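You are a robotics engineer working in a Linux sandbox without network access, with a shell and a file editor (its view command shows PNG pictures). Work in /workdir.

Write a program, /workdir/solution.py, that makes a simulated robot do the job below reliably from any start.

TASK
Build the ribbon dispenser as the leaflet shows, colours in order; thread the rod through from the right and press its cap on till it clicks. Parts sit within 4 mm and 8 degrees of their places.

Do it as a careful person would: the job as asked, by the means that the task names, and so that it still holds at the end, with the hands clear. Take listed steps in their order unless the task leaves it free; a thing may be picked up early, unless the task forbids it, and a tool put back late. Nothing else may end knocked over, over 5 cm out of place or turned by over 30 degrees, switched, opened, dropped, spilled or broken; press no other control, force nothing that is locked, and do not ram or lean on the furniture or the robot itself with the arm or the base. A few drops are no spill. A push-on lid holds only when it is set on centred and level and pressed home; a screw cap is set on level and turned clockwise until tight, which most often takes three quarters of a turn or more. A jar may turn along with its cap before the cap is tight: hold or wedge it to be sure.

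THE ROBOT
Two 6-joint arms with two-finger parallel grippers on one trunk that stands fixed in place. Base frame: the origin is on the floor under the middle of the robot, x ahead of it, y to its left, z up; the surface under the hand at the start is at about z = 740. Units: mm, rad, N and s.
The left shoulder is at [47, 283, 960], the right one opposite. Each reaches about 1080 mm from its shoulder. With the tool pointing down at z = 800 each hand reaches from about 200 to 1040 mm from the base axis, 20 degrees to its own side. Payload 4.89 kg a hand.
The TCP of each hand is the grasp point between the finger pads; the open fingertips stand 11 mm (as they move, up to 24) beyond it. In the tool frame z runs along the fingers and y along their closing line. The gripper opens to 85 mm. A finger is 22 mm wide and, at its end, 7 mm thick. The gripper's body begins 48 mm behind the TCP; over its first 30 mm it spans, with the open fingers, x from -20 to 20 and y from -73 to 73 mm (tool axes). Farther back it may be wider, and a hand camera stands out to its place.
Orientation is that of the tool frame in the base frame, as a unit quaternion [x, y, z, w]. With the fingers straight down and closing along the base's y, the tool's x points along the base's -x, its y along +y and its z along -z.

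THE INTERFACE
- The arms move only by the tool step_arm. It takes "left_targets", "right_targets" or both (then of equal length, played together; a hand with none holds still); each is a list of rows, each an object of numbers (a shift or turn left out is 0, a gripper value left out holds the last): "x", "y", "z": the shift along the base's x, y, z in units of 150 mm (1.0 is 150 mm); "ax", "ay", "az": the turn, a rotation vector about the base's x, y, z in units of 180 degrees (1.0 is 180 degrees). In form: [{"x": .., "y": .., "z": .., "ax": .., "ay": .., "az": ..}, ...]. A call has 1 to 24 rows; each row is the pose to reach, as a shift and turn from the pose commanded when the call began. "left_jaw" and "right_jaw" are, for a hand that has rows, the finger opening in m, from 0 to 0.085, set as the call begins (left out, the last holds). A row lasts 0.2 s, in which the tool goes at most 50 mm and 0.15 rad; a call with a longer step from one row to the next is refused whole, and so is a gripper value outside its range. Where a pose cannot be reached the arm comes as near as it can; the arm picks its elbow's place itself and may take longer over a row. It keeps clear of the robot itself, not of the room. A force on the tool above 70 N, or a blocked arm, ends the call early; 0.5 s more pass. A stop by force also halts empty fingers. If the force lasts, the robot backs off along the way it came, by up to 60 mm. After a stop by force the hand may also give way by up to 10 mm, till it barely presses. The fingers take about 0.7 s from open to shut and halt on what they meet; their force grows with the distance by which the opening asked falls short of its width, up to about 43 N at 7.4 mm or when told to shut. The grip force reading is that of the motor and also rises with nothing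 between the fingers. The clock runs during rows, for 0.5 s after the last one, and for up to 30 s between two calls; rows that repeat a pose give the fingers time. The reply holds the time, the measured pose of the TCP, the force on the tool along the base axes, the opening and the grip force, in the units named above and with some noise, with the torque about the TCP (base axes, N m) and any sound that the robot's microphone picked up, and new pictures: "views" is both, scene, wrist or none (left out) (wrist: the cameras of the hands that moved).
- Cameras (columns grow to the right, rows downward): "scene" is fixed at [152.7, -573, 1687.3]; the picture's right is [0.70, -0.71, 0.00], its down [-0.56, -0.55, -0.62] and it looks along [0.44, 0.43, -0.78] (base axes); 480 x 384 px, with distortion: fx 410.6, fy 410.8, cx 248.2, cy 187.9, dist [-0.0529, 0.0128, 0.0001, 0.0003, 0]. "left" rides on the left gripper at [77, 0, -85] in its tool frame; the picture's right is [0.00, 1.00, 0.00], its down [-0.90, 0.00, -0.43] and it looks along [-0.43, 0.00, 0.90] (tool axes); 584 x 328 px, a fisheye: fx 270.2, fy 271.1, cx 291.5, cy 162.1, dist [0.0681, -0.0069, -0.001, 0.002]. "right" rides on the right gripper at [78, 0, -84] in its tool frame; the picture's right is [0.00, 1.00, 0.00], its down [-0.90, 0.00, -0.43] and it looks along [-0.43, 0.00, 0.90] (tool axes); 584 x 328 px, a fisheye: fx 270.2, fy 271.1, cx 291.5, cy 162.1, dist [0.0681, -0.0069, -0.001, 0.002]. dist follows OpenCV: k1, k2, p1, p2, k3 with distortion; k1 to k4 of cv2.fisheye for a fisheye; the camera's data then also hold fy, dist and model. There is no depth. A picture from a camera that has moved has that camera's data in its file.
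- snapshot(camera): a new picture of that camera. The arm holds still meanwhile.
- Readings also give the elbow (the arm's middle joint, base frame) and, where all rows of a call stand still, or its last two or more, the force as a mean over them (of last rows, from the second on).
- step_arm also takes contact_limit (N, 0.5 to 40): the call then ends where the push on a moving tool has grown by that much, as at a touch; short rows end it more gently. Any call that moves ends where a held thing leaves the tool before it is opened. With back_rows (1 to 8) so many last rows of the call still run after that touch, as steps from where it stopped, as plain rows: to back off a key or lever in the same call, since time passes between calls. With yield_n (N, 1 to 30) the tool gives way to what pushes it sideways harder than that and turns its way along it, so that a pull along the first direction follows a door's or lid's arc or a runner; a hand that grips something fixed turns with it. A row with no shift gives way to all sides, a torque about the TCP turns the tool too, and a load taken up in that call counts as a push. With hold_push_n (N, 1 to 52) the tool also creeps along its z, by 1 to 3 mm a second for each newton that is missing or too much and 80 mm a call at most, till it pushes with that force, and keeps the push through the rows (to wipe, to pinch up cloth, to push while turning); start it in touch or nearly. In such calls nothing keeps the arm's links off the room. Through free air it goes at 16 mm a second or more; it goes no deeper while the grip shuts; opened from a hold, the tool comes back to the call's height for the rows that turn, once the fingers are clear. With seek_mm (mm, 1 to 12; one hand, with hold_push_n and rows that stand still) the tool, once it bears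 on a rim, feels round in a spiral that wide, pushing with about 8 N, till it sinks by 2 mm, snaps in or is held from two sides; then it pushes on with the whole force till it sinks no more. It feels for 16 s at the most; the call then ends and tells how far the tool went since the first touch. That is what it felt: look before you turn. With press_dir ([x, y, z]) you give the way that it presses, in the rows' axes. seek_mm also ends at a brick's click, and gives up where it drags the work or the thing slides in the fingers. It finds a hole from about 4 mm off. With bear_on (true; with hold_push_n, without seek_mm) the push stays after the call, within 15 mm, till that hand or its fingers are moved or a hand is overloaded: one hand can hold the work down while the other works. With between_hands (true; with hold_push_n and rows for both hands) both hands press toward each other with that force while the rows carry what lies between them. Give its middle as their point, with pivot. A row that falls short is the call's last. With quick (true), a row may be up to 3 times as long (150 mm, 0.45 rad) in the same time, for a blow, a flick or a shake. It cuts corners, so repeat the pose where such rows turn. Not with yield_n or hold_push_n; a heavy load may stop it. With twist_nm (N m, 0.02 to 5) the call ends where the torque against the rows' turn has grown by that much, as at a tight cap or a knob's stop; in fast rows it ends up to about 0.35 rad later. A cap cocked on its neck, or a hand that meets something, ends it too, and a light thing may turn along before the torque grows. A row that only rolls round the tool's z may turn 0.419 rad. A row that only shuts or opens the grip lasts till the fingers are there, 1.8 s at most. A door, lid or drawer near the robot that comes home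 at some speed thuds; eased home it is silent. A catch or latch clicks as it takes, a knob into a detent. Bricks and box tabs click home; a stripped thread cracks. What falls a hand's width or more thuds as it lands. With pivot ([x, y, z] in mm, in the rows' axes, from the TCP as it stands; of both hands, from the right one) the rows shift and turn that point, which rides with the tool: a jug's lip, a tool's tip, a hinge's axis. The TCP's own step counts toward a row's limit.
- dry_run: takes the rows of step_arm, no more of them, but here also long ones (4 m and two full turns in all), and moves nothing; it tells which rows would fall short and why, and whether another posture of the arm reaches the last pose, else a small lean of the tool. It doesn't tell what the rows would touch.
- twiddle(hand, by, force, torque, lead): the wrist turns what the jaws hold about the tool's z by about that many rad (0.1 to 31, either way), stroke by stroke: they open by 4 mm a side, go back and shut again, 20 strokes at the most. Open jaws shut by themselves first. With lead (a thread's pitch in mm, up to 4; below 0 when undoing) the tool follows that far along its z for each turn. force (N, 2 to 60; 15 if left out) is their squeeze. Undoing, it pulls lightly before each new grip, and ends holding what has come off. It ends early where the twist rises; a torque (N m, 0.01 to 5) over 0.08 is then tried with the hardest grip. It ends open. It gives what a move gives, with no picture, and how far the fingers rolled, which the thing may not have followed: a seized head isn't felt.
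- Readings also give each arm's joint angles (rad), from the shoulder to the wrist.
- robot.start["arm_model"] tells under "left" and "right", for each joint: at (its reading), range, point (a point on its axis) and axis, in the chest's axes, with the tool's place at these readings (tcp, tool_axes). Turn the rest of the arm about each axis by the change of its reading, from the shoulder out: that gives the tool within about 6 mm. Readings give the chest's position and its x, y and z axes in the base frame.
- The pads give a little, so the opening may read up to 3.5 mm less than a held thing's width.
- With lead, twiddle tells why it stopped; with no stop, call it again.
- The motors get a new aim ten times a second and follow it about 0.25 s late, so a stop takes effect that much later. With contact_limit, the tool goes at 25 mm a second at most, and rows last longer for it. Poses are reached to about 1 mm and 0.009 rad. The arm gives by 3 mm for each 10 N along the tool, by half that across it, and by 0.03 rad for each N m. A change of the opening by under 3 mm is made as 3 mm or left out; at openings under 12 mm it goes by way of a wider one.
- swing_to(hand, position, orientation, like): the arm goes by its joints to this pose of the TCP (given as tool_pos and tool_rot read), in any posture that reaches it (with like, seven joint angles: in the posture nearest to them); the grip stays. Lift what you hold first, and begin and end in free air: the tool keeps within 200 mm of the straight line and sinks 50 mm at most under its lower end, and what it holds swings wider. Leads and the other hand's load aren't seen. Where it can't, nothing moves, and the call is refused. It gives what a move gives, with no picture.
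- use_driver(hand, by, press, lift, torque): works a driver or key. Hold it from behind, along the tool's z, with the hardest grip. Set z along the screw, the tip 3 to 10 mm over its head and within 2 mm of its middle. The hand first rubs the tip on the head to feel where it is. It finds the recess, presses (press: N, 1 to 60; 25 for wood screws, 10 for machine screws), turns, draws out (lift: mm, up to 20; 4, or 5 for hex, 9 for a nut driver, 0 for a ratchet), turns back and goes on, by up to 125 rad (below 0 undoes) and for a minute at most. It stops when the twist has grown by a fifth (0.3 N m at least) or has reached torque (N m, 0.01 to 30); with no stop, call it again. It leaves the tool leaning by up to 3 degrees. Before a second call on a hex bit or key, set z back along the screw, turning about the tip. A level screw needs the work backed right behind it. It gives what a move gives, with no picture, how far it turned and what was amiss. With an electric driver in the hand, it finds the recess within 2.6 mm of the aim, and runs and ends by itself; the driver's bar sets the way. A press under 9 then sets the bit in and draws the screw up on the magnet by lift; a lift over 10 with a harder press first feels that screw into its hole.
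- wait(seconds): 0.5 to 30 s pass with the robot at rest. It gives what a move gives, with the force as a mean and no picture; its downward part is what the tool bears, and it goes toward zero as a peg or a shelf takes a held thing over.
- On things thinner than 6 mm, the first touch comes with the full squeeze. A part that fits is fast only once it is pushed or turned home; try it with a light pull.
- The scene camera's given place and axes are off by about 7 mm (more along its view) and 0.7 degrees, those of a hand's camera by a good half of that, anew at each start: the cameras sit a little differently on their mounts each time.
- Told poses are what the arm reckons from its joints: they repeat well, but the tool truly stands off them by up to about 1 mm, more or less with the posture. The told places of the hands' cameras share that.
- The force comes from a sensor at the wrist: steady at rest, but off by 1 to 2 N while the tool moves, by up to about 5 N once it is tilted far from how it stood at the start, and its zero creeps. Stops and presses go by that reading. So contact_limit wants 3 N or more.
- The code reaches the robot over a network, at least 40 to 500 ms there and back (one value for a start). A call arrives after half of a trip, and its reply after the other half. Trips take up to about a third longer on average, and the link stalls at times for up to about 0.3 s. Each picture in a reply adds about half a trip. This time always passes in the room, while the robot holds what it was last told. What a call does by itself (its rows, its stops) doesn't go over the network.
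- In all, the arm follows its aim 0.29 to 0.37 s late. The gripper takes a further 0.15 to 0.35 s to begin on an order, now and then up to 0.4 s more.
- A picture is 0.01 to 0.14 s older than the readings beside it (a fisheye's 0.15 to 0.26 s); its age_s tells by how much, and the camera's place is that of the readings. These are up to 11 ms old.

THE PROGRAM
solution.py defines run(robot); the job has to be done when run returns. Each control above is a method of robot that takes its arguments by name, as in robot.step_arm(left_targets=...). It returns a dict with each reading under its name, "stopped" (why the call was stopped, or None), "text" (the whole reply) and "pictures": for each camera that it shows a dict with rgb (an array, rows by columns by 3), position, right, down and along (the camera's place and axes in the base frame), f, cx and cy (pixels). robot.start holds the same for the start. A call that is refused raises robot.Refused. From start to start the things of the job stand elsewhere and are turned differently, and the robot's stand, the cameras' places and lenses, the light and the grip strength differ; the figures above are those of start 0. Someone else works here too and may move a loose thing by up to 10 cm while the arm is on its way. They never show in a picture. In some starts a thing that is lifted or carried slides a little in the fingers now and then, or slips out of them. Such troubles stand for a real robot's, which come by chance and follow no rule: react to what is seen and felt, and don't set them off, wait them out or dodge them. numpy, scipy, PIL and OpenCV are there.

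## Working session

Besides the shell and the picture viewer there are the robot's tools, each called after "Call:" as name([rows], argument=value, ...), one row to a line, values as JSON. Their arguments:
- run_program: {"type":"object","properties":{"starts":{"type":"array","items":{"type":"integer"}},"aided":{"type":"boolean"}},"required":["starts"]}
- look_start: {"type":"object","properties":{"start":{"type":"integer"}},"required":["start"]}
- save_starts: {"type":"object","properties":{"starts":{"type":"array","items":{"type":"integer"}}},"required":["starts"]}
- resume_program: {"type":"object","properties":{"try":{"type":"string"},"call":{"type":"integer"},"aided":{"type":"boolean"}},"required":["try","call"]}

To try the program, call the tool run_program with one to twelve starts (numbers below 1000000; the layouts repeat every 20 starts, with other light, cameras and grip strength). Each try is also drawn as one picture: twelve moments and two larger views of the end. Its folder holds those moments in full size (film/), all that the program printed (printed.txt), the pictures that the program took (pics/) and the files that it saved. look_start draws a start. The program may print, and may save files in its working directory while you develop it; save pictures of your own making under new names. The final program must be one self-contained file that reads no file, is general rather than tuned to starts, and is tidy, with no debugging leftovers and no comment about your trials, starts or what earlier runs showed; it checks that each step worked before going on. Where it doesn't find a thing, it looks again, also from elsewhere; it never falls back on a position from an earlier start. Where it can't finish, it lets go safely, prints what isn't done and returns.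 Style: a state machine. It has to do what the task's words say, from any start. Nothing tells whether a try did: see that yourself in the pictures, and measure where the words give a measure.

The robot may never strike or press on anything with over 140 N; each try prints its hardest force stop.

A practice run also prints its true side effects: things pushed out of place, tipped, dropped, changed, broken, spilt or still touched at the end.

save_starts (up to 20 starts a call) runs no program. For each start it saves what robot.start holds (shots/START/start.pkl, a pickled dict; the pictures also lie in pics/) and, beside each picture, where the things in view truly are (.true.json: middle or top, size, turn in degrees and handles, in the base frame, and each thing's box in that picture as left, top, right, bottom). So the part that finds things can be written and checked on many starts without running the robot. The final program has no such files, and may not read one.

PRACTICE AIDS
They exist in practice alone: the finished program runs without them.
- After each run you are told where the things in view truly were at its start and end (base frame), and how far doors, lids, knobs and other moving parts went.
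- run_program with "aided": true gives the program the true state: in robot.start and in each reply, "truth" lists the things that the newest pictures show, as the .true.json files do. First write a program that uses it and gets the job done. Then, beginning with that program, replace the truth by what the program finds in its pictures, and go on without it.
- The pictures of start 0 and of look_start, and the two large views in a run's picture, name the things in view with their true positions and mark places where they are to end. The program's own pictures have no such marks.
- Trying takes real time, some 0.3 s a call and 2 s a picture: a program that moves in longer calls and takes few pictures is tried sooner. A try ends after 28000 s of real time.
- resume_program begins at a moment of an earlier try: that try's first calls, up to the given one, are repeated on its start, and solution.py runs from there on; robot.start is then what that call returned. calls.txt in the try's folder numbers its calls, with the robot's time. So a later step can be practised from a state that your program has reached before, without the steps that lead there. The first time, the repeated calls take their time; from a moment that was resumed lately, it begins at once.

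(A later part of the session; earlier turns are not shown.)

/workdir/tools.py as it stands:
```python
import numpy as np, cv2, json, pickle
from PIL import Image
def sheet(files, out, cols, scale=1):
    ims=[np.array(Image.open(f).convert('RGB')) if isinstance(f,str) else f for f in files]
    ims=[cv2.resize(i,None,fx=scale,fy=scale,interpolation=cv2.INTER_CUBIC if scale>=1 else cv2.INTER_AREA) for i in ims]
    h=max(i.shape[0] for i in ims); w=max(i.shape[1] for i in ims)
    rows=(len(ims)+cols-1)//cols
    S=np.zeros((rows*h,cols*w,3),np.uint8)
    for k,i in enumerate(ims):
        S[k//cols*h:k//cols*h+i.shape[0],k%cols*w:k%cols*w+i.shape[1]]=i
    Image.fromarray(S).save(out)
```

View /workdir/v/a.png

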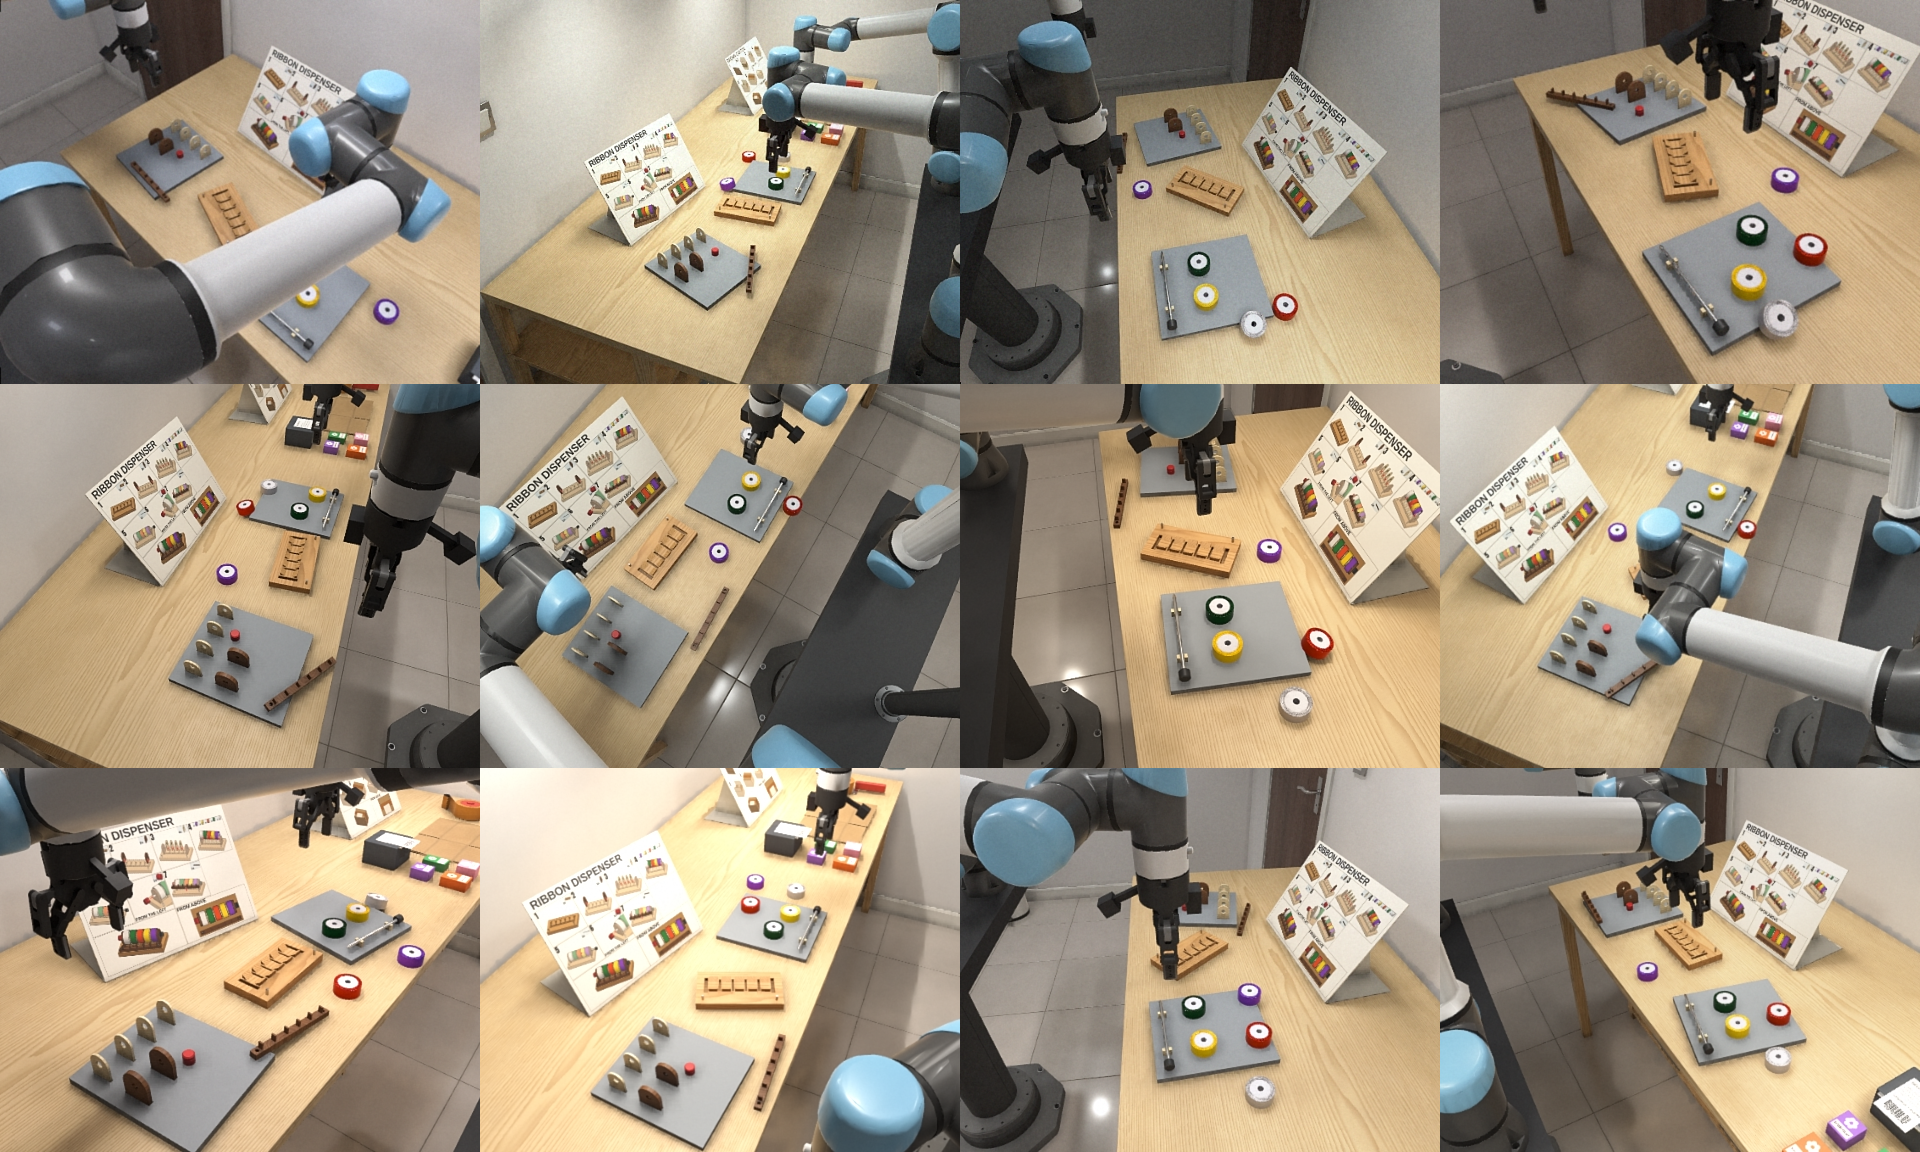

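View /workdir/v/b.png

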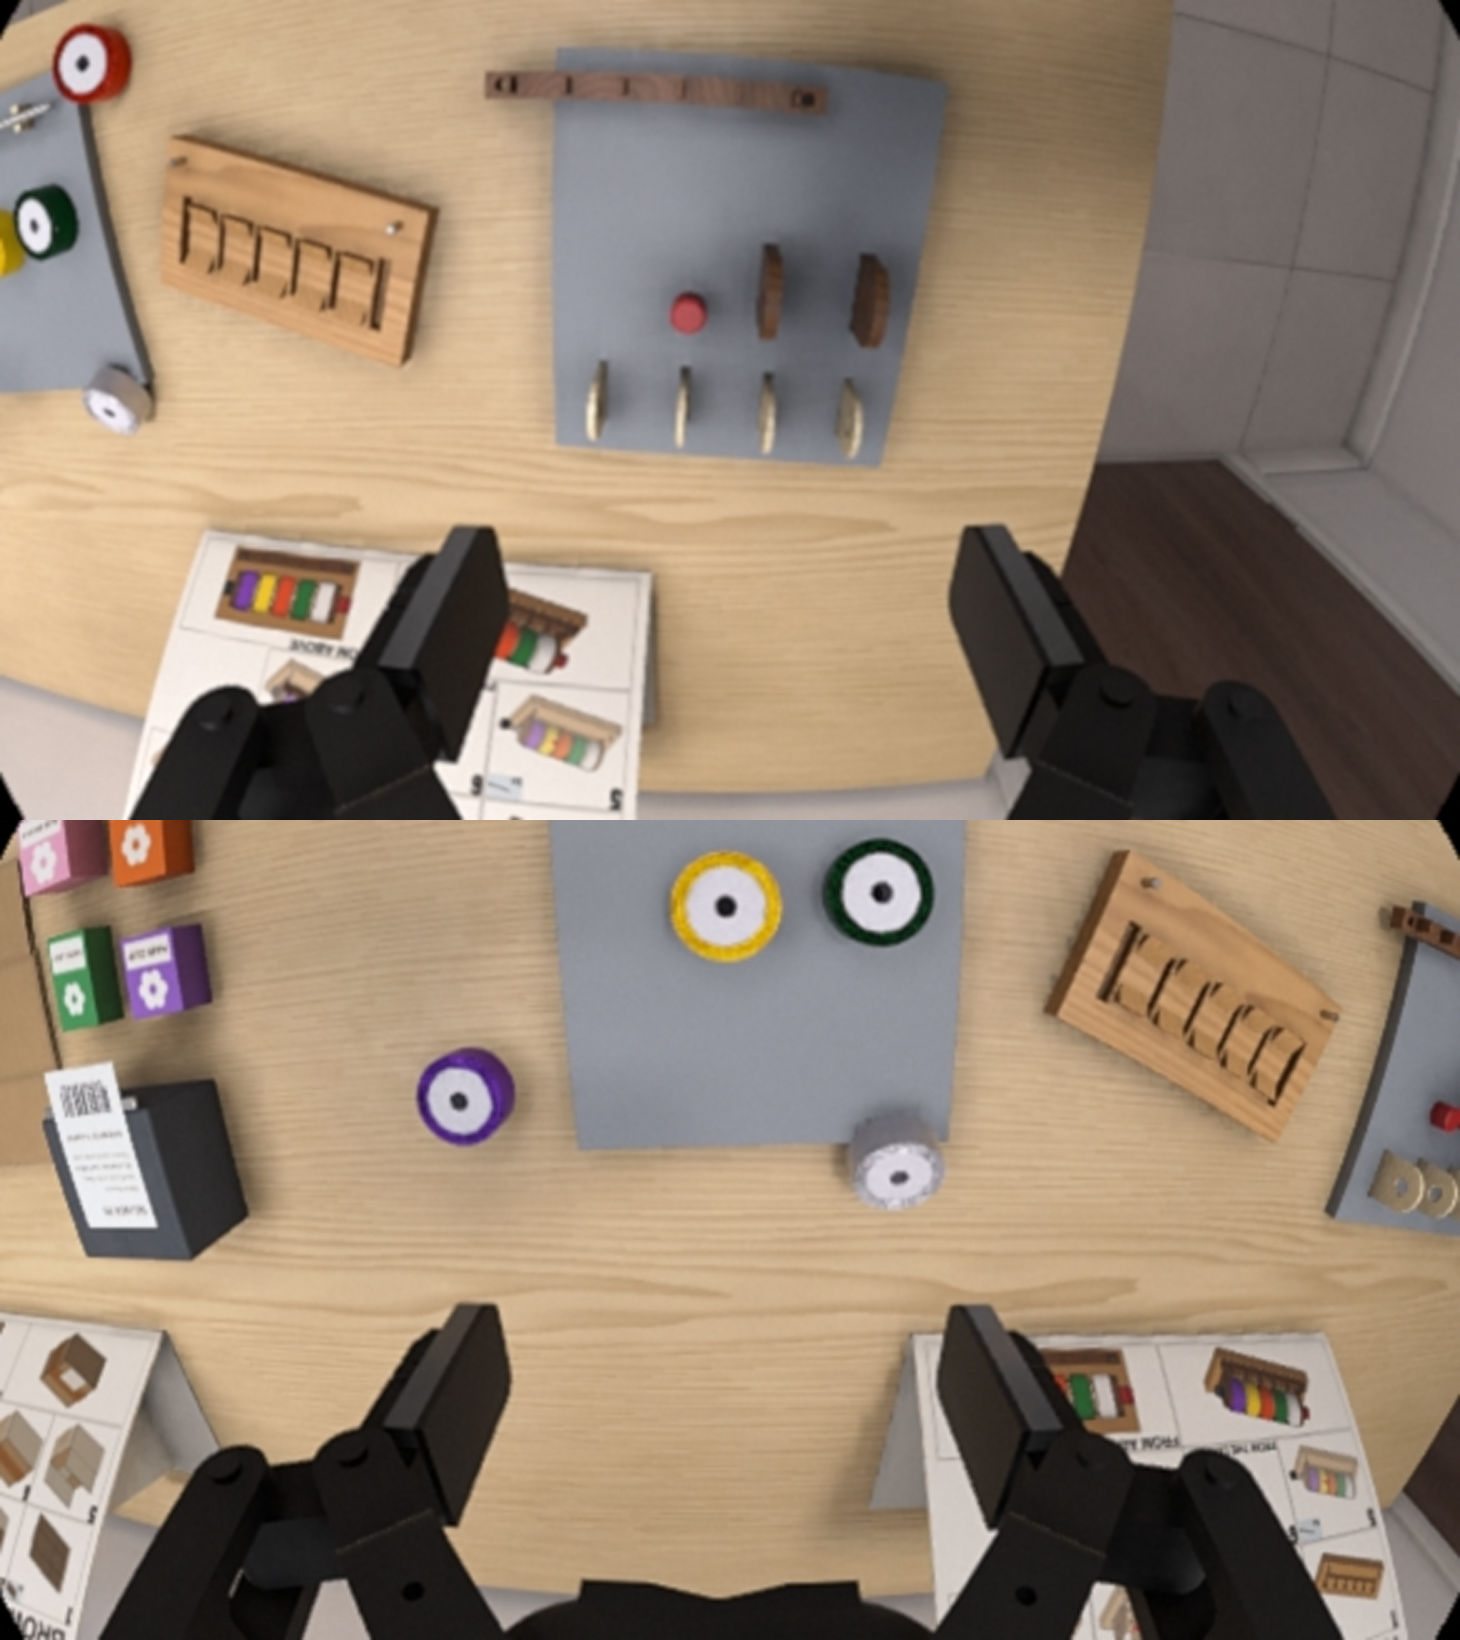

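```bash
cd /workdir; cat >> tools.py <<'E'
def truth(s):
    out={}
    for c in ['scene','left','right']:
        for t in json.load(open(f'shots/{s}/pics/000_{c}.true.json'))['things']:
            out[(t['name'],tuple(t['centre']))]=t
    return list(out.values())
E
python3 -c "
from tools import *
for s in range(20):
    d=pickle.load(open(f'shots/{s}/start.pkl','rb'))
    print('---',s,d['left_tool_pos'],d['right_tool_pos'],d['chest position'],d['chest axes'][0], d['left_tool_rot'])
    for t in truth(s):
        if t['name'] in ('plywood divider',): continue
        print('  ',t['name'],t['centre'],t['yaw'],t['tilt'],t['foot_top_z'], t['size'] if s==0 or t['name'] not in ('end plate','taped ribbon roll','dispenser base','headed rod','ribbon guide','rod cap','ribbon board') else '')
"
python3 -c "
from tools import *
sheet([f'shots/{s}/pics/000_scene.png' for s in range(12,20)],'v/a.png',4,1)
"
```

```text
--- 0 [594.9, 236.4, 1076.2] [636.3, -375.2, 1050.1] [0.0, 0.2, 960.1] [1.0, 0.0004, 0.0] [0.0, 1.0, 0.0, 0.001]
   dispenser base [592.0, -64.0, 758.0] -110.0 0 [740.0, 776.0] [210.0, 110.0, 36.0]
   end plate [632.0, 324.0, 776.0] -94.0 0 [744.0, 807.0] [8.0, 50.0, 63.0]
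   end plate [627.0, 263.0, 776.0] -94.0 0 [744.0, 807.0] [8.0, 50.0, 63.0]
   taped ribbon roll [703.0, -273.0, 763.0] 11.0 25 [738.0, 788.0] [57.0, 57.0, 25.0]
   taped ribbon roll [546.0, -296.0, 766.0] -168.0 0 [754.0, 779.0] [57.0, 57.0, 25.0]
   taped ribbon roll [439.0, -217.0, 759.0] 5.0 14 [740.0, 779.0] [57.0, 57.0, 25.0]
   taped ribbon roll [556.0, -377.0, 766.0] 170.0 0 [754.0, 779.0] [57.0, 57.0, 25.0]
   taped ribbon roll [662.0, -538.0, 752.0] -49.0 0 [740.0, 765.0] [57.0, 57.0, 25.0]
   headed rod [463.0, -363.0, 768.0] -92.0 90 [757.0, 779.0] [22.0, 22.0, 202.0]
   ribbon guide [508.0, 196.0, 767.0] 86.0 0 [754.0, 780.0] [196.0, 16.0, 26.0]
   rod cap [642.0, 215.0, 764.0] 139.0 0 [754.0, 774.0] [22.0, 22.0, 20.0]
   ribbon board [565.0, -358.0, 755.0] -88.0 0 [740.0, 770.0] [230.0, 260.0, 30.0]
--- 1 [544.0, 136.9, 1089.4] [638.1, -428.5, 1030.0] [0.1, 0.0, 960.0] [1.0, 0.0, 0.0] [-0.001, 1.0, 0.0, 0.001]
   dispenser base [705.0, -74.0, 758.0] -176.0 0 [740.0, 776.0] 
   end plate [760.0, 321.0, 776.0] -109.0 0 [744.0, 807.0] 
   end plate [740.0, 264.0, 776.0] -109.0 0 [744.0, 807.0] 
   taped ribbon roll [704.0, -483.0, 752.0] -168.0 0 [740.0, 765.0] 
   taped ribbon roll [662.0, -251.0, 766.0] -89.0 0 [754.0, 779.0] 
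   taped ribbon roll [835.0, -429.0, 752.0] 127.0 0 [740.0, 765.0] 
   taped ribbon roll [664.0, -341.0, 766.0] -89.0 0 [754.0, 779.0] 
   taped ribbon roll [831.0, -192.0, 760.0] 140.0 16 [737.0, 783.0] 
   headed rod [576.0, -300.0, 768.0] -92.0 90 [757.0, 779.0] 
   ribbon guide [589.0, 211.0, 767.0] -73.0 0 [754.0, 780.0] 
   rod cap [713.0, 188.0, 764.0] -110.0 0 [754.0, 774.0] 
   ribbon board [678.0, -296.0, 755.0] -89.0 0 [740.0, 770.0] 
--- 2 [513.6, 224.0, 1087.2] [573.4, -223.8, 1071.0] [0.0, -0.1, 960.0] [1.0, 0.0, 0.0] [0.0, 1.0, 0.0, 0.0]
   dispenser base [797.0, 42.0, 758.0] -39.0 0 [740.0, 776.0] 
   end plate [734.0, 401.0, 776.0] -81.0 0 [744.0, 807.0] 
   end plate [743.0, 340.0, 776.0] -81.0 0 [744.0, 807.0] 
   taped ribbon roll [829.0, -386.0, 762.0] 143.0 23 [735.0, 789.0] 
   taped ribbon roll [736.0, -216.0, 766.0] -89.0 0 [754.0, 779.0] 
   taped ribbon roll [915.0, -358.0, 752.0] 11.0 0 [740.0, 765.0] 
   taped ribbon roll [738.0, -306.0, 766.0] -89.0 0 [754.0, 779.0] 
   taped ribbon roll [610.0, 77.0, 752.0] 127.0 0 [740.0, 765.0] 
   headed rod [650.0, -264.0, 768.0] -92.0 90 [757.0, 779.0] 
   ribbon guide [551.0, 270.0, 753.0] 83.0 0 [740.0, 766.0] 
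   rod cap [762.0, 301.0, 764.0] 90.0 0 [754.0, 774.0] 
   ribbon board [752.0, -260.0, 755.0] -89.0 0 [740.0, 770.0] 
--- 3 [545.8, 126.3, 1082.1] [668.3, -356.3, 1067.6] [-0.0, -0.0, 960.0] [1.0, 0.0004, 0.0] [0.0, 1.0, 0.0, -0.001]
   dispenser base [754.0, -77.0, 758.0] 70.0 0 [740.0, 776.0] 
   end plate [774.0, 282.0, 776.0] -82.0 0 [744.0, 807.0] 
   end plate [782.0, 222.0, 776.0] -82.0 0 [744.0, 807.0] 
   taped ribbon roll [683.0, -500.0, 763.0] 89.0 25 [740.0, 787.0] 
   taped ribbon roll [758.0, -326.0, 766.0] -2.0 0 [754.0, 779.0] 
   taped ribbon roll [820.0, -415.0, 766.0] 160.0 0 [754.0, 779.0] 
   taped ribbon roll [684.0, -420.0, 766.0] -89.0 0 [754.0, 779.0] 
   taped ribbon roll [913.0, -229.0, 752.0] 142.0 0 [740.0, 765.0] 
   headed rod [596.0, -379.0, 768.0] -89.0 90 [757.0, 779.0] 
   ribbon guide [648.0, 280.0, 767.0] -50.0 0 [754.0, 780.0] 
   rod cap [757.0, 152.0, 764.0] 17.0 0 [754.0, 774.0] 
   ribbon board [698.0, -375.0, 755.0] -89.0 0 [740.0, 770.0] 
--- 4 [529.4, 185.6, 1090.5] [706.4, -369.6, 1027.7] [-0.0, -0.0, 960.1] [1.0, 0.0004, 0.0] [-0.001, 1.0, 0.0, 0.001]
   dispenser base [694.0, -156.0, 758.0] -86.0 0 [740.0, 776.0] 
   end plate [740.0, 256.0, 776.0] -94.0 0 [744.0, 807.0] 
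   end plate [736.0, 196.0, 776.0] -94.0 0 [744.0, 807.0] 
   taped ribbon roll [863.0, -449.0, 766.0] 134.0 0 [754.0, 779.0] 
   taped ribbon roll [733.0, -355.0, 766.0] -92.0 0 [754.0, 779.0] 
   taped ribbon roll [903.0, -325.0, 760.0] -130.0 16 [737.0, 783.0] 
   taped ribbon roll [697.0, -460.0, 766.0] -176.0 0 [754.0, 779.0] 
   taped ribbon roll [857.0, -43.0, 752.0] 80.0 0 [740.0, 765.0] 
   headed rod [644.0, -399.0, 768.0] -93.0 90 [757.0, 779.0] 
   ribbon guide [589.0, 199.0, 765.0] 56.0 12 [740.0, 789.0] 
   rod cap [766.0, 138.0, 764.0] -159.0 0 [754.0, 774.0] 
   ribbon board [746.0, -400.0, 755.0] -92.0 0 [740.0, 770.0] 
--- 5 [644.0, 189.6, 1068.6] [504.0, -359.4, 987.5] [0.2, -0.1, 960.0] [1.0, 0.0004, 0.0] [0.0, 1.0, 0.0, 0.0]
   dispenser base [648.0, -56.0, 758.0] 86.0 0 [740.0, 776.0] 
   end plate [587.0, 299.0, 776.0] -90.0 0 [744.0, 807.0] 
   end plate [587.0, 238.0, 776.0] -90.0 0 [744.0, 807.0] 
   taped ribbon roll [628.0, -537.0, 752.0] -85.0 0 [740.0, 765.0] 
   taped ribbon roll [532.0, -295.0, 766.0] -88.0 0 [754.0, 779.0] 
   taped ribbon roll [388.0, -384.0, 752.0] -21.0 0 [740.0, 765.0] 
   taped ribbon roll [535.0, -385.0, 766.0] -88.0 0 [754.0, 779.0] 
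   taped ribbon roll [500.0, -138.0, 752.0] 85.0 0 [740.0, 765.0] 
   headed rod [447.0, -345.0, 768.0] -92.0 90 [757.0, 779.0] 
   ribbon guide [422.0, 38.0, 753.0] 93.0 0 [740.0, 766.0] 
   rod cap [613.0, 210.0, 764.0] -175.0 0 [754.0, 774.0] 
   ribbon board [549.0, -340.0, 755.0] -88.0 0 [740.0, 770.0] 
--- 6 [687.0, 316.5, 1054.1] [542.7, -138.6, 1058.0] [0.0, 0.0, 960.0] [1.0, 0.0, 0.0] [0.0, 1.0, 0.0, 0.0]
   dispenser base [563.0, 50.0, 758.0] 150.0 0 [740.0, 776.0] 
   end plate [633.0, 469.0, 776.0] -98.0 0 [744.0, 807.0] 
   end plate [624.0, 408.0, 776.0] -98.0 0 [744.0, 807.0] 
   taped ribbon roll [661.0, -375.0, 752.0] -132.0 0 [740.0, 765.0] 
   taped ribbon roll [580.0, -150.0, 766.0] -94.0 0 [754.0, 779.0] 
   taped ribbon roll [745.0, -267.0, 759.0] 147.0 15 [737.0, 782.0] 
   taped ribbon roll [574.0, -240.0, 766.0] -94.0 0 [754.0, 779.0] 
   taped ribbon roll [738.0, 5.0, 752.0] 103.0 0 [740.0, 765.0] 
   headed rod [490.0, -190.0, 768.0] -97.0 90 [757.0, 779.0] 
   ribbon guide [419.0, 276.0, 753.0] -102.0 0 [740.0, 766.0] 
   rod cap [569.0, 371.0, 764.0] 93.0 0 [754.0, 774.0] 
   ribbon board [592.0, -196.0, 755.0] -94.0 0 [740.0, 770.0] 
--- 7 [556.3, 206.7, 1006.8] [655.5, -442.1, 994.5] [-0.1, 0.2, 960.0] [1.0, 0.0, 0.0] [0.0, 1.0, 0.0, 0.0]
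   dispenser base [664.0, -80.0, 758.0] 47.0 0 [740.0, 776.0] 
   end plate [739.0, 289.0, 776.0] -92.0 0 [744.0, 807.0] 
   end plate [737.0, 228.0, 776.0] -92.0 0 [744.0, 807.0] 
   taped ribbon roll [809.0, -488.0, 752.0] -38.0 0 [740.0, 765.0] 
   taped ribbon roll [673.0, -318.0, 766.0] -114.0 0 [754.0, 779.0] 
   taped ribbon roll [500.0, -310.0, 752.0] -16.0 0 [740.0, 765.0] 
   taped ribbon roll [635.0, -419.0, 766.0] -96.0 0 [754.0, 779.0] 
   taped ribbon roll [865.0, -158.0, 752.0] 66.0 0 [740.0, 765.0] 
   headed rod [553.0, -366.0, 768.0] -100.0 90 [757.0, 779.0] 
   ribbon guide [614.0, 245.0, 767.0] -121.0 0 [754.0, 780.0] 
   rod cap [742.0, 163.0, 764.0] -82.0 0 [754.0, 774.0] 
   ribbon board [654.0, -376.0, 755.0] -96.0 0 [740.0, 770.0] 
--- 8 [674.8, 390.9, 1008.1] [651.4, -173.6, 989.7] [-0.0, 0.1, 959.9] [1.0, 0.0004, 0.0] [0.0, 1.0, 0.0, 0.0]
   dispenser base [622.0, 7.0, 758.0] -90.0 0 [740.0, 776.0] 
   end plate [594.0, 418.0, 776.0] -85.0 0 [744.0, 807.0] 
   end plate [599.0, 358.0, 776.0] -85.0 0 [744.0, 807.0] 
   taped ribbon roll [584.0, -399.0, 759.0] 84.0 15 [739.0, 780.0] 
   taped ribbon roll [599.0, -200.0, 766.0] 49.0 0 [754.0, 779.0] 
   taped ribbon roll [472.0, -36.0, 752.0] 8.0 0 [740.0, 765.0] 
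   taped ribbon roll [589.0, -301.0, 766.0] -102.0 0 [754.0, 779.0] 
   taped ribbon roll [412.0, -219.0, 752.0] -80.0 0 [740.0, 765.0] 
   headed rod [513.0, -241.0, 768.0] -106.0 90 [757.0, 779.0] 
   ribbon guide [486.0, 147.0, 761.0] -99.0 5 [740.0, 783.0] 
   rod cap [583.0, 314.0, 764.0] -10.0 0 [754.0, 774.0] 
   ribbon board [613.0, -260.0, 755.0] -102.0 0 [740.0, 770.0] 
--- 9 [384.3, 647.1, 991.2] [619.5, -234.8, 1012.5] [-0.0, 0.0, 959.8] [1.0, 0.0, 0.0] [0.001, 1.0, 0.0, 0.001]
   dispenser base [712.0, 95.0, 758.0] -157.0 0 [740.0, 776.0] 
   end plate [751.0, 459.0, 776.0] -94.0 0 [744.0, 807.0] 
   end plate [747.0, 398.0, 776.0] -94.0 0 [744.0, 807.0] 
   taped ribbon roll [714.0, -378.0, 752.0] -139.0 0 [740.0, 765.0] 
   taped ribbon roll [708.0, -147.0, 766.0] -90.0 0 [754.0, 779.0] 
   taped ribbon roll [811.0, -232.0, 766.0] -42.0 0 [754.0, 779.0] 
   taped ribbon roll [690.0, -239.0, 766.0] -62.0 0 [754.0, 779.0] 
   taped ribbon roll [849.0, -376.0, 752.0] 148.0 0 [740.0, 765.0] 
   headed rod [621.0, -195.0, 768.0] -92.0 90 [757.0, 779.0] 
   ribbon guide [563.0, 283.0, 753.0] 94.0 0 [740.0, 766.0] 
   rod cap [715.0, 360.0, 764.0] 47.0 0 [754.0, 774.0] 
   ribbon board [723.0, -192.0, 755.0] -90.0 0 [740.0, 770.0] 
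--- 10 [509.0, 235.5, 1065.1] [697.0, -401.7, 1030.8] [0.1, -0.1, 959.9] [1.0, 0.0, 0.0] [0.0, 1.0, 0.0, 0.0]
   dispenser base [764.0, -17.0, 758.0] -141.0 0 [740.0, 776.0] 
   end plate [842.0, 336.0, 776.0] -101.0 0 [744.0, 807.0] 
   end plate [831.0, 276.0, 776.0] -101.0 0 [744.0, 807.0] 
   taped ribbon roll [852.0, -492.0, 752.0] -70.0 0 [740.0, 765.0] 
   taped ribbon roll [748.0, -255.0, 766.0] 89.0 0 [754.0, 779.0] 
   taped ribbon roll [881.0, -361.0, 766.0] 111.0 0 [754.0, 779.0] 
   taped ribbon roll [758.0, -368.0, 766.0] -158.0 0 [754.0, 779.0] 
   taped ribbon roll [890.0, -228.0, 766.0] 175.0 0 [754.0, 779.0] 
   headed rod [676.0, -323.0, 768.0] -86.0 90 [757.0, 779.0] 
   ribbon guide [963.0, 162.0, 753.0] -111.0 0 [740.0, 766.0] 
   rod cap [770.0, 238.0, 764.0] 106.0 0 [754.0, 774.0] 
   ribbon board [778.0, -315.0, 755.0] -87.0 0 [740.0, 770.0] 
--- 11 [539.6, 151.4, 1044.0] [543.1, -300.7, 1069.7] [0.0, -0.1, 960.0] [1.0, 0.0, 0.0] [0.0, 1.0, 0.0, 0.0]
   dispenser base [718.0, -3.0, 758.0] 89.0 0 [740.0, 776.0] 
   end plate [677.0, 349.0, 776.0] -93.0 0 [744.0, 807.0] 
   end plate [674.0, 289.0, 776.0] -93.0 0 [744.0, 807.0] 
   taped ribbon roll [662.0, -495.0, 752.0] -45.0 0 [740.0, 765.0] 
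   taped ribbon roll [660.0, -286.0, 766.0] -104.0 0 [754.0, 779.0] 
   taped ribbon roll [746.0, -389.0, 766.0] -6.0 0 [754.0, 779.0] 
   taped ribbon roll [637.0, -374.0, 766.0] -104.0 0 [754.0, 779.0] 
   taped ribbon roll [558.0, -64.0, 752.0] -5.0 0 [740.0, 765.0] 
   headed rod [564.0, -310.0, 768.0] -106.0 90 [757.0, 779.0] 
   ribbon guide [550.0, 326.0, 767.0] 84.0 0 [754.0, 780.0] 
   rod cap [655.0, 257.0, 764.0] 52.0 0 [754.0, 774.0] 
   divider board [668.0, 269.0, 747.0] -93.0 0 [740.0, 754.0] [230.0, 260.0, 14.0]
--- 12 [545.0, 130.9, 1080.6] [568.4, -471.2, 1009.2] [0.0, -0.0, 960.0] [1.0, 0.0004, 0.0] [-0.001, 1.0, -0.001, 0.0]
   dispenser base [629.0, -96.0, 758.0] -76.0 0 [740.0, 776.0] 
   end plate [606.0, 245.0, 776.0] -89.0 0 [744.0, 807.0] 
   end plate [607.0, 184.0, 776.0] -89.0 0 [744.0, 807.0] 
   taped ribbon roll [413.0, -467.0, 752.0] -138.0 0 [740.0, 765.0] 
   taped ribbon roll [550.0, -350.0, 766.0] -32.0 0 [754.0, 779.0] 
   taped ribbon roll [659.0, -583.0, 752.0] -61.0 0 [740.0, 765.0] 
   taped ribbon roll [627.0, -457.0, 766.0] -52.0 0 [754.0, 779.0] 
   taped ribbon roll [640.0, -264.0, 760.0] 98.0 16 [739.0, 781.0] 
   headed rod [478.0, -405.0, 768.0] -93.0 90 [757.0, 779.0] 
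   ribbon guide [431.0, 160.0, 748.0] -101.0 90 [740.0, 756.0] 
   rod cap [550.0, 196.0, 764.0] -126.0 0 [754.0, 774.0] 
   ribbon board [580.0, -404.0, 755.0] -90.0 0 [740.0, 770.0] 
--- 13 [553.2, 90.4, 1029.7] [546.8, -473.1, 1048.9] [0.0, 0.0, 959.9] [1.0, 0.0004, 0.0] [0.0, 1.0, 0.0, 0.0]
   dispenser base [564.0, -153.0, 758.0] 50.0 0 [740.0, 776.0] 
   end plate [620.0, 237.0, 776.0] -84.0 0 [744.0, 807.0] 
   end plate [626.0, 177.0, 776.0] -84.0 0 [744.0, 807.0] 
   taped ribbon roll [646.0, -541.0, 762.0] 87.0 21 [739.0, 785.0] 
   taped ribbon roll [526.0, -389.0, 766.0] -2.0 0 [754.0, 779.0] 
   taped ribbon roll [713.0, -377.0, 763.0] -16.0 25 [737.0, 790.0] 
   taped ribbon roll [562.0, -460.0, 766.0] -88.0 0 [754.0, 779.0] 
   taped ribbon roll [759.0, -266.0, 752.0] 167.0 0 [740.0, 765.0] 
   headed rod [473.0, -421.0, 768.0] -90.0 90 [757.0, 779.0] 
   ribbon guide [712.0, 303.0, 753.0] -167.0 0 [740.0, 766.0] 
   rod cap [634.0, 97.0, 764.0] -84.0 0 [754.0, 774.0] 
   divider board [623.0, 156.0, 747.0] -84.0 0 [740.0, 754.0] [230.0, 260.0, 14.0]
--- 14 [600.5, 202.6, 1073.7] [626.0, -402.1, 993.2] [0.0, 0.0, 959.9] [1.0, 0.0, 0.0] [0.0, 1.0, 0.0, 0.0]
   dispenser base [708.0, -91.0, 758.0] -143.0 0 [740.0, 776.0] 
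   end plate [688.0, 311.0, 776.0] -95.0 0 [744.0, 807.0] 
   end plate [683.0, 251.0, 776.0] -95.0 0 [744.0, 807.0] 
   taped ribbon roll [655.0, -518.0, 759.0] 145.0 15 [738.0, 781.0] 
   taped ribbon roll [674.0, -309.0, 766.0] 170.0 0 [754.0, 779.0] 
   taped ribbon roll [775.0, -482.0, 766.0] 135.0 0 [754.0, 779.0] 
   taped ribbon roll [674.0, -420.0, 766.0] -105.0 0 [754.0, 779.0] 
   taped ribbon roll [760.0, -314.0, 766.0] 107.0 0 [754.0, 779.0] 
   headed rod [602.0, -356.0, 768.0] -107.0 90 [757.0, 779.0] 
   ribbon guide [599.0, 190.0, 767.0] 75.0 0 [754.0, 780.0] 
   rod cap [676.0, 171.0, 764.0] -95.0 0 [754.0, 774.0] 
   ribbon board [701.0, -381.0, 755.0] -105.0 0 [740.0, 770.0] 
--- 15 [543.6, 135.4, 987.1] [645.8, -445.2, 1002.8] [-0.1, -0.1, 960.1] [1.0, 0.0, 0.0] [0.001, 1.0, 0.0, -0.001]
   dispenser base [555.0, -75.0, 758.0] 103.0 0 [740.0, 776.0] 
   end plate [616.0, 306.0, 776.0] -82.0 0 [744.0, 807.0] 
   end plate [624.0, 245.0, 776.0] -82.0 0 [744.0, 807.0] 
   taped ribbon roll [735.0, -502.0, 764.0] -150.0 27 [737.0, 791.0] 
   taped ribbon roll [598.0, -332.0, 766.0] -92.0 0 [754.0, 779.0] 
   taped ribbon roll [731.0, -393.0, 766.0] 19.0 0 [754.0, 779.0] 
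   taped ribbon roll [579.0, -421.0, 766.0] -115.0 0 [754.0, 779.0] 
   taped ribbon roll [728.0, -258.0, 764.0] -14.0 27 [737.0, 791.0] 
   headed rod [509.0, -375.0, 768.0] -90.0 90 [757.0, 779.0] 
   ribbon guide [625.0, 66.0, 753.0] 179.0 0 [740.0, 766.0] 
   rod cap [579.0, 181.0, 764.0] 79.0 0 [754.0, 774.0] 
   ribbon board [611.0, -377.0, 755.0] -92.0 0 [740.0, 770.0] 
--- 16 [667.6, 273.6, 1070.9] [603.1, -315.5, 1027.9] [0.1, -0.1, 960.1] [1.0, 0.0004, 0.0] [0.0, 1.0, 0.0, 0.0]
   dispenser base [700.0, -22.0, 758.0] 153.0 0 [740.0, 776.0] 
   end plate [631.0, 373.0, 776.0] -90.0 0 [744.0, 807.0] 
   end plate [631.0, 312.0, 776.0] -90.0 0 [744.0, 807.0] 
   taped ribbon roll [741.0, -416.0, 752.0] 114.0 0 [740.0, 765.0] 
   taped ribbon roll [615.0, -215.0, 766.0] -90.0 0 [754.0, 779.0] 
   taped ribbon roll [740.0, -181.0, 766.0] -150.0 0 [754.0, 779.0] 
   taped ribbon roll [615.0, -305.0, 766.0] -90.0 0 [754.0, 779.0] 
   taped ribbon roll [459.0, -347.0, 752.0] -70.0 0 [740.0, 765.0] 
   headed rod [528.0, -262.0, 768.0] -92.0 90 [757.0, 779.0] 
   ribbon guide [813.0, 360.0, 753.0] -73.0 0 [740.0, 766.0] 
   rod cap [616.0, 270.0, 764.0] -33.0 0 [754.0, 774.0] 
   ribbon board [630.0, -260.0, 755.0] -90.0 0 [740.0, 770.0] 
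--- 17 [545.3, 133.8, 1078.2] [575.4, -330.0, 990.6] [0.1, -0.1, 960.0] [1.0, 0.0004, 0.0] [-0.002, 1.0, 0.0, 0.0]
   dispenser base [598.0, -80.0, 758.0] 133.0 0 [740.0, 776.0] 
   end plate [656.0, 312.0, 776.0] -99.0 0 [744.0, 807.0] 
   end plate [646.0, 252.0, 776.0] -99.0 0 [744.0, 807.0] 
   taped ribbon roll [585.0, -504.0, 759.0] -159.0 15 [737.0, 782.0] 
   taped ribbon roll [646.0, -325.0, 766.0] -102.0 0 [754.0, 779.0] 
   taped ribbon roll [714.0, -493.0, 766.0] 1.0 0 [754.0, 779.0] 
   taped ribbon roll [627.0, -413.0, 766.0] -102.0 0 [754.0, 779.0] 
   taped ribbon roll [734.0, -380.0, 766.0] -14.0 0 [754.0, 779.0] 
   headed rod [551.0, -352.0, 768.0] -103.0 90 [757.0, 779.0] 
   ribbon guide [546.0, 285.0, 767.0] -135.0 0 [754.0, 780.0] 
   rod cap [634.0, 173.0, 764.0] -99.0 0 [754.0, 774.0] 
   ribbon board [651.0, -372.0, 755.0] -102.0 0 [740.0, 770.0] 
--- 18 [558.2, 262.7, 1039.8] [626.4, -231.9, 1080.7] [-0.0, 0.1, 959.9] [1.0, 0.0, 0.0] [0.001, 1.0, 0.002, 0.0]
   dispenser base [797.0, -67.0, 758.0] 52.0 0 [740.0, 776.0] 
   end plate [737.0, 275.0, 776.0] -96.0 0 [744.0, 807.0] 
   end plate [731.0, 215.0, 776.0] -96.0 0 [744.0, 807.0] 
   taped ribbon roll [907.0, -275.0, 752.0] 121.0 0 [740.0, 765.0] 
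   taped ribbon roll [699.0, -309.0, 766.0] -90.0 0 [754.0, 779.0] 
   taped ribbon roll [628.0, -92.0, 752.0] 110.0 0 [740.0, 765.0] 
   taped ribbon roll [699.0, -399.0, 766.0] -90.0 0 [754.0, 779.0] 
   taped ribbon roll [713.0, -515.0, 752.0] -3.0 0 [740.0, 765.0] 
   headed rod [612.0, -356.0, 768.0] -94.0 90 [757.0, 779.0] 
   ribbon guide [757.0, 337.0, 761.0] -23.0 13 [740.0, 781.0] 
   rod cap [761.0, 162.0, 764.0] 166.0 0 [754.0, 774.0] 
   divider board [724.0, 195.0, 747.0] -96.0 0 [740.0, 754.0] [230.0, 260.0, 14.0]
--- 19 [535.1, 166.2, 1022.5] [572.6, -301.7, 1039.5] [0.1, 0.1, 959.9] [1.0, 0.0, 0.0] [0.0, 1.0, 0.0, 0.0]
   dispenser base [704.0, 48.0, 758.0] -180.0 0 [740.0, 776.0] 
   end plate [627.0, 374.0, 776.0] -94.0 0 [744.0, 807.0] 
   end plate [622.0, 313.0, 776.0] -94.0 0 [744.0, 807.0] 
   taped ribbon roll [604.0, -64.0, 752.0] 127.0 0 [740.0, 765.0] 
   taped ribbon roll [594.0, -214.0, 766.0] -102.0 0 [754.0, 779.0] 
   taped ribbon roll [561.0, -403.0, 752.0] -11.0 0 [740.0, 765.0] 
   taped ribbon roll [575.0, -302.0, 766.0] -102.0 0 [754.0, 779.0] 
   taped ribbon roll [771.0, -197.0, 760.0] 77.0 16 [740.0, 780.0] 
   headed rod [500.0, -242.0, 768.0] -105.0 90 [757.0, 779.0] 
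   ribbon guide [527.0, 273.0, 767.0] -116.0 0 [754.0, 780.0] 
   rod cap [617.0, 279.0, 764.0] -170.0 0 [754.0, 774.0] 
   ribbon board [600.0, -262.0, 755.0] -102.0 0 [740.0, 770.0] 
```

View /workdir/v/a.png

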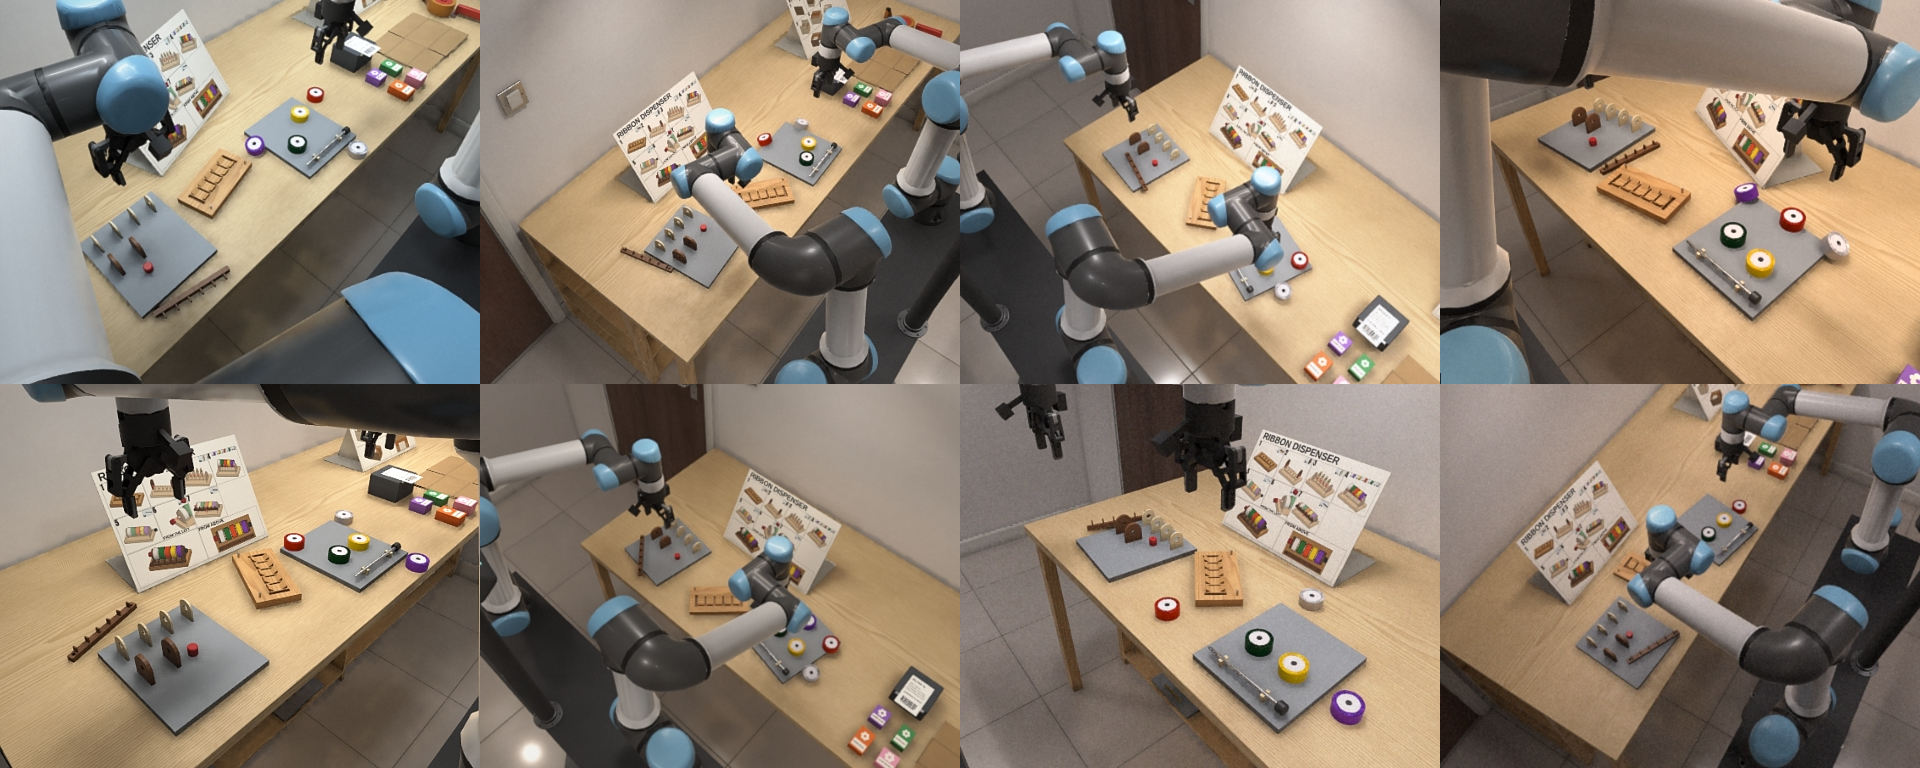

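Call:
look_start(start=8)

```text
clock: 0.0
left_tool_pos: [674.8, 390.9, 1008.1]
left_tool_rot: [0.0, 1.0, 0.0, 0.0]
left_contact_force: [0.0, 0.0, 0.0]
left_wrist_torque: [0.0, 0.0, 0.0]
left_finger_gap: 85.3
left_finger_force: 0.1
left_joint angles: [-0.171, 0.302, 0.0, 1.567, 1.869, 1.571, -0.173]
left_elbow: [185.9, 435.0, 1366.0]
right_tool_pos: [651.4, -173.6, 989.7]
right_tool_rot: [0.0, 1.0, 0.0, 0.0]
right_contact_force: [0.0, 0.0, 0.0]
right_wrist_torque: [0.0, 0.0, 0.0]
right_finger_gap: 85.3
right_finger_force: 0.1
right_joint angles: [0.183, 0.372, 0.0, 1.522, 1.894, 1.571, 0.183]
right_elbow: [211.0, -385.1, 1356.0]
chest position: [-0.0, 0.1, 959.9]
chest axes: [[1.0, 0.0004, 0.0], [-0.0004, 1.0, 0.0], [0.0, 0.0, 1.0]]
pictures: runs/002_start8/pics/000_scene.png, runs/002_start8/pics/000_right.png, runs/002_start8/pics/000_left.png
```

```bash
cd /workdir; python3 -c "
from tools import *
sheet([f'shots/{s}/pics/000_{c}.png' for s in range(0,9) for c in ['right','left']][:18],'v/a.png',4,0.85)
im=np.array(Image.open('shots/16/pics/000_scene.png').convert('RGB'))[40:220,80:280]
im2=np.array(Image.open('shots/18/pics/000_scene.png').convert('RGB'))[30:210,250:450]
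sheet([im,im2],'v/b.png',2,4.5)
"
```

```text
(no output)
```

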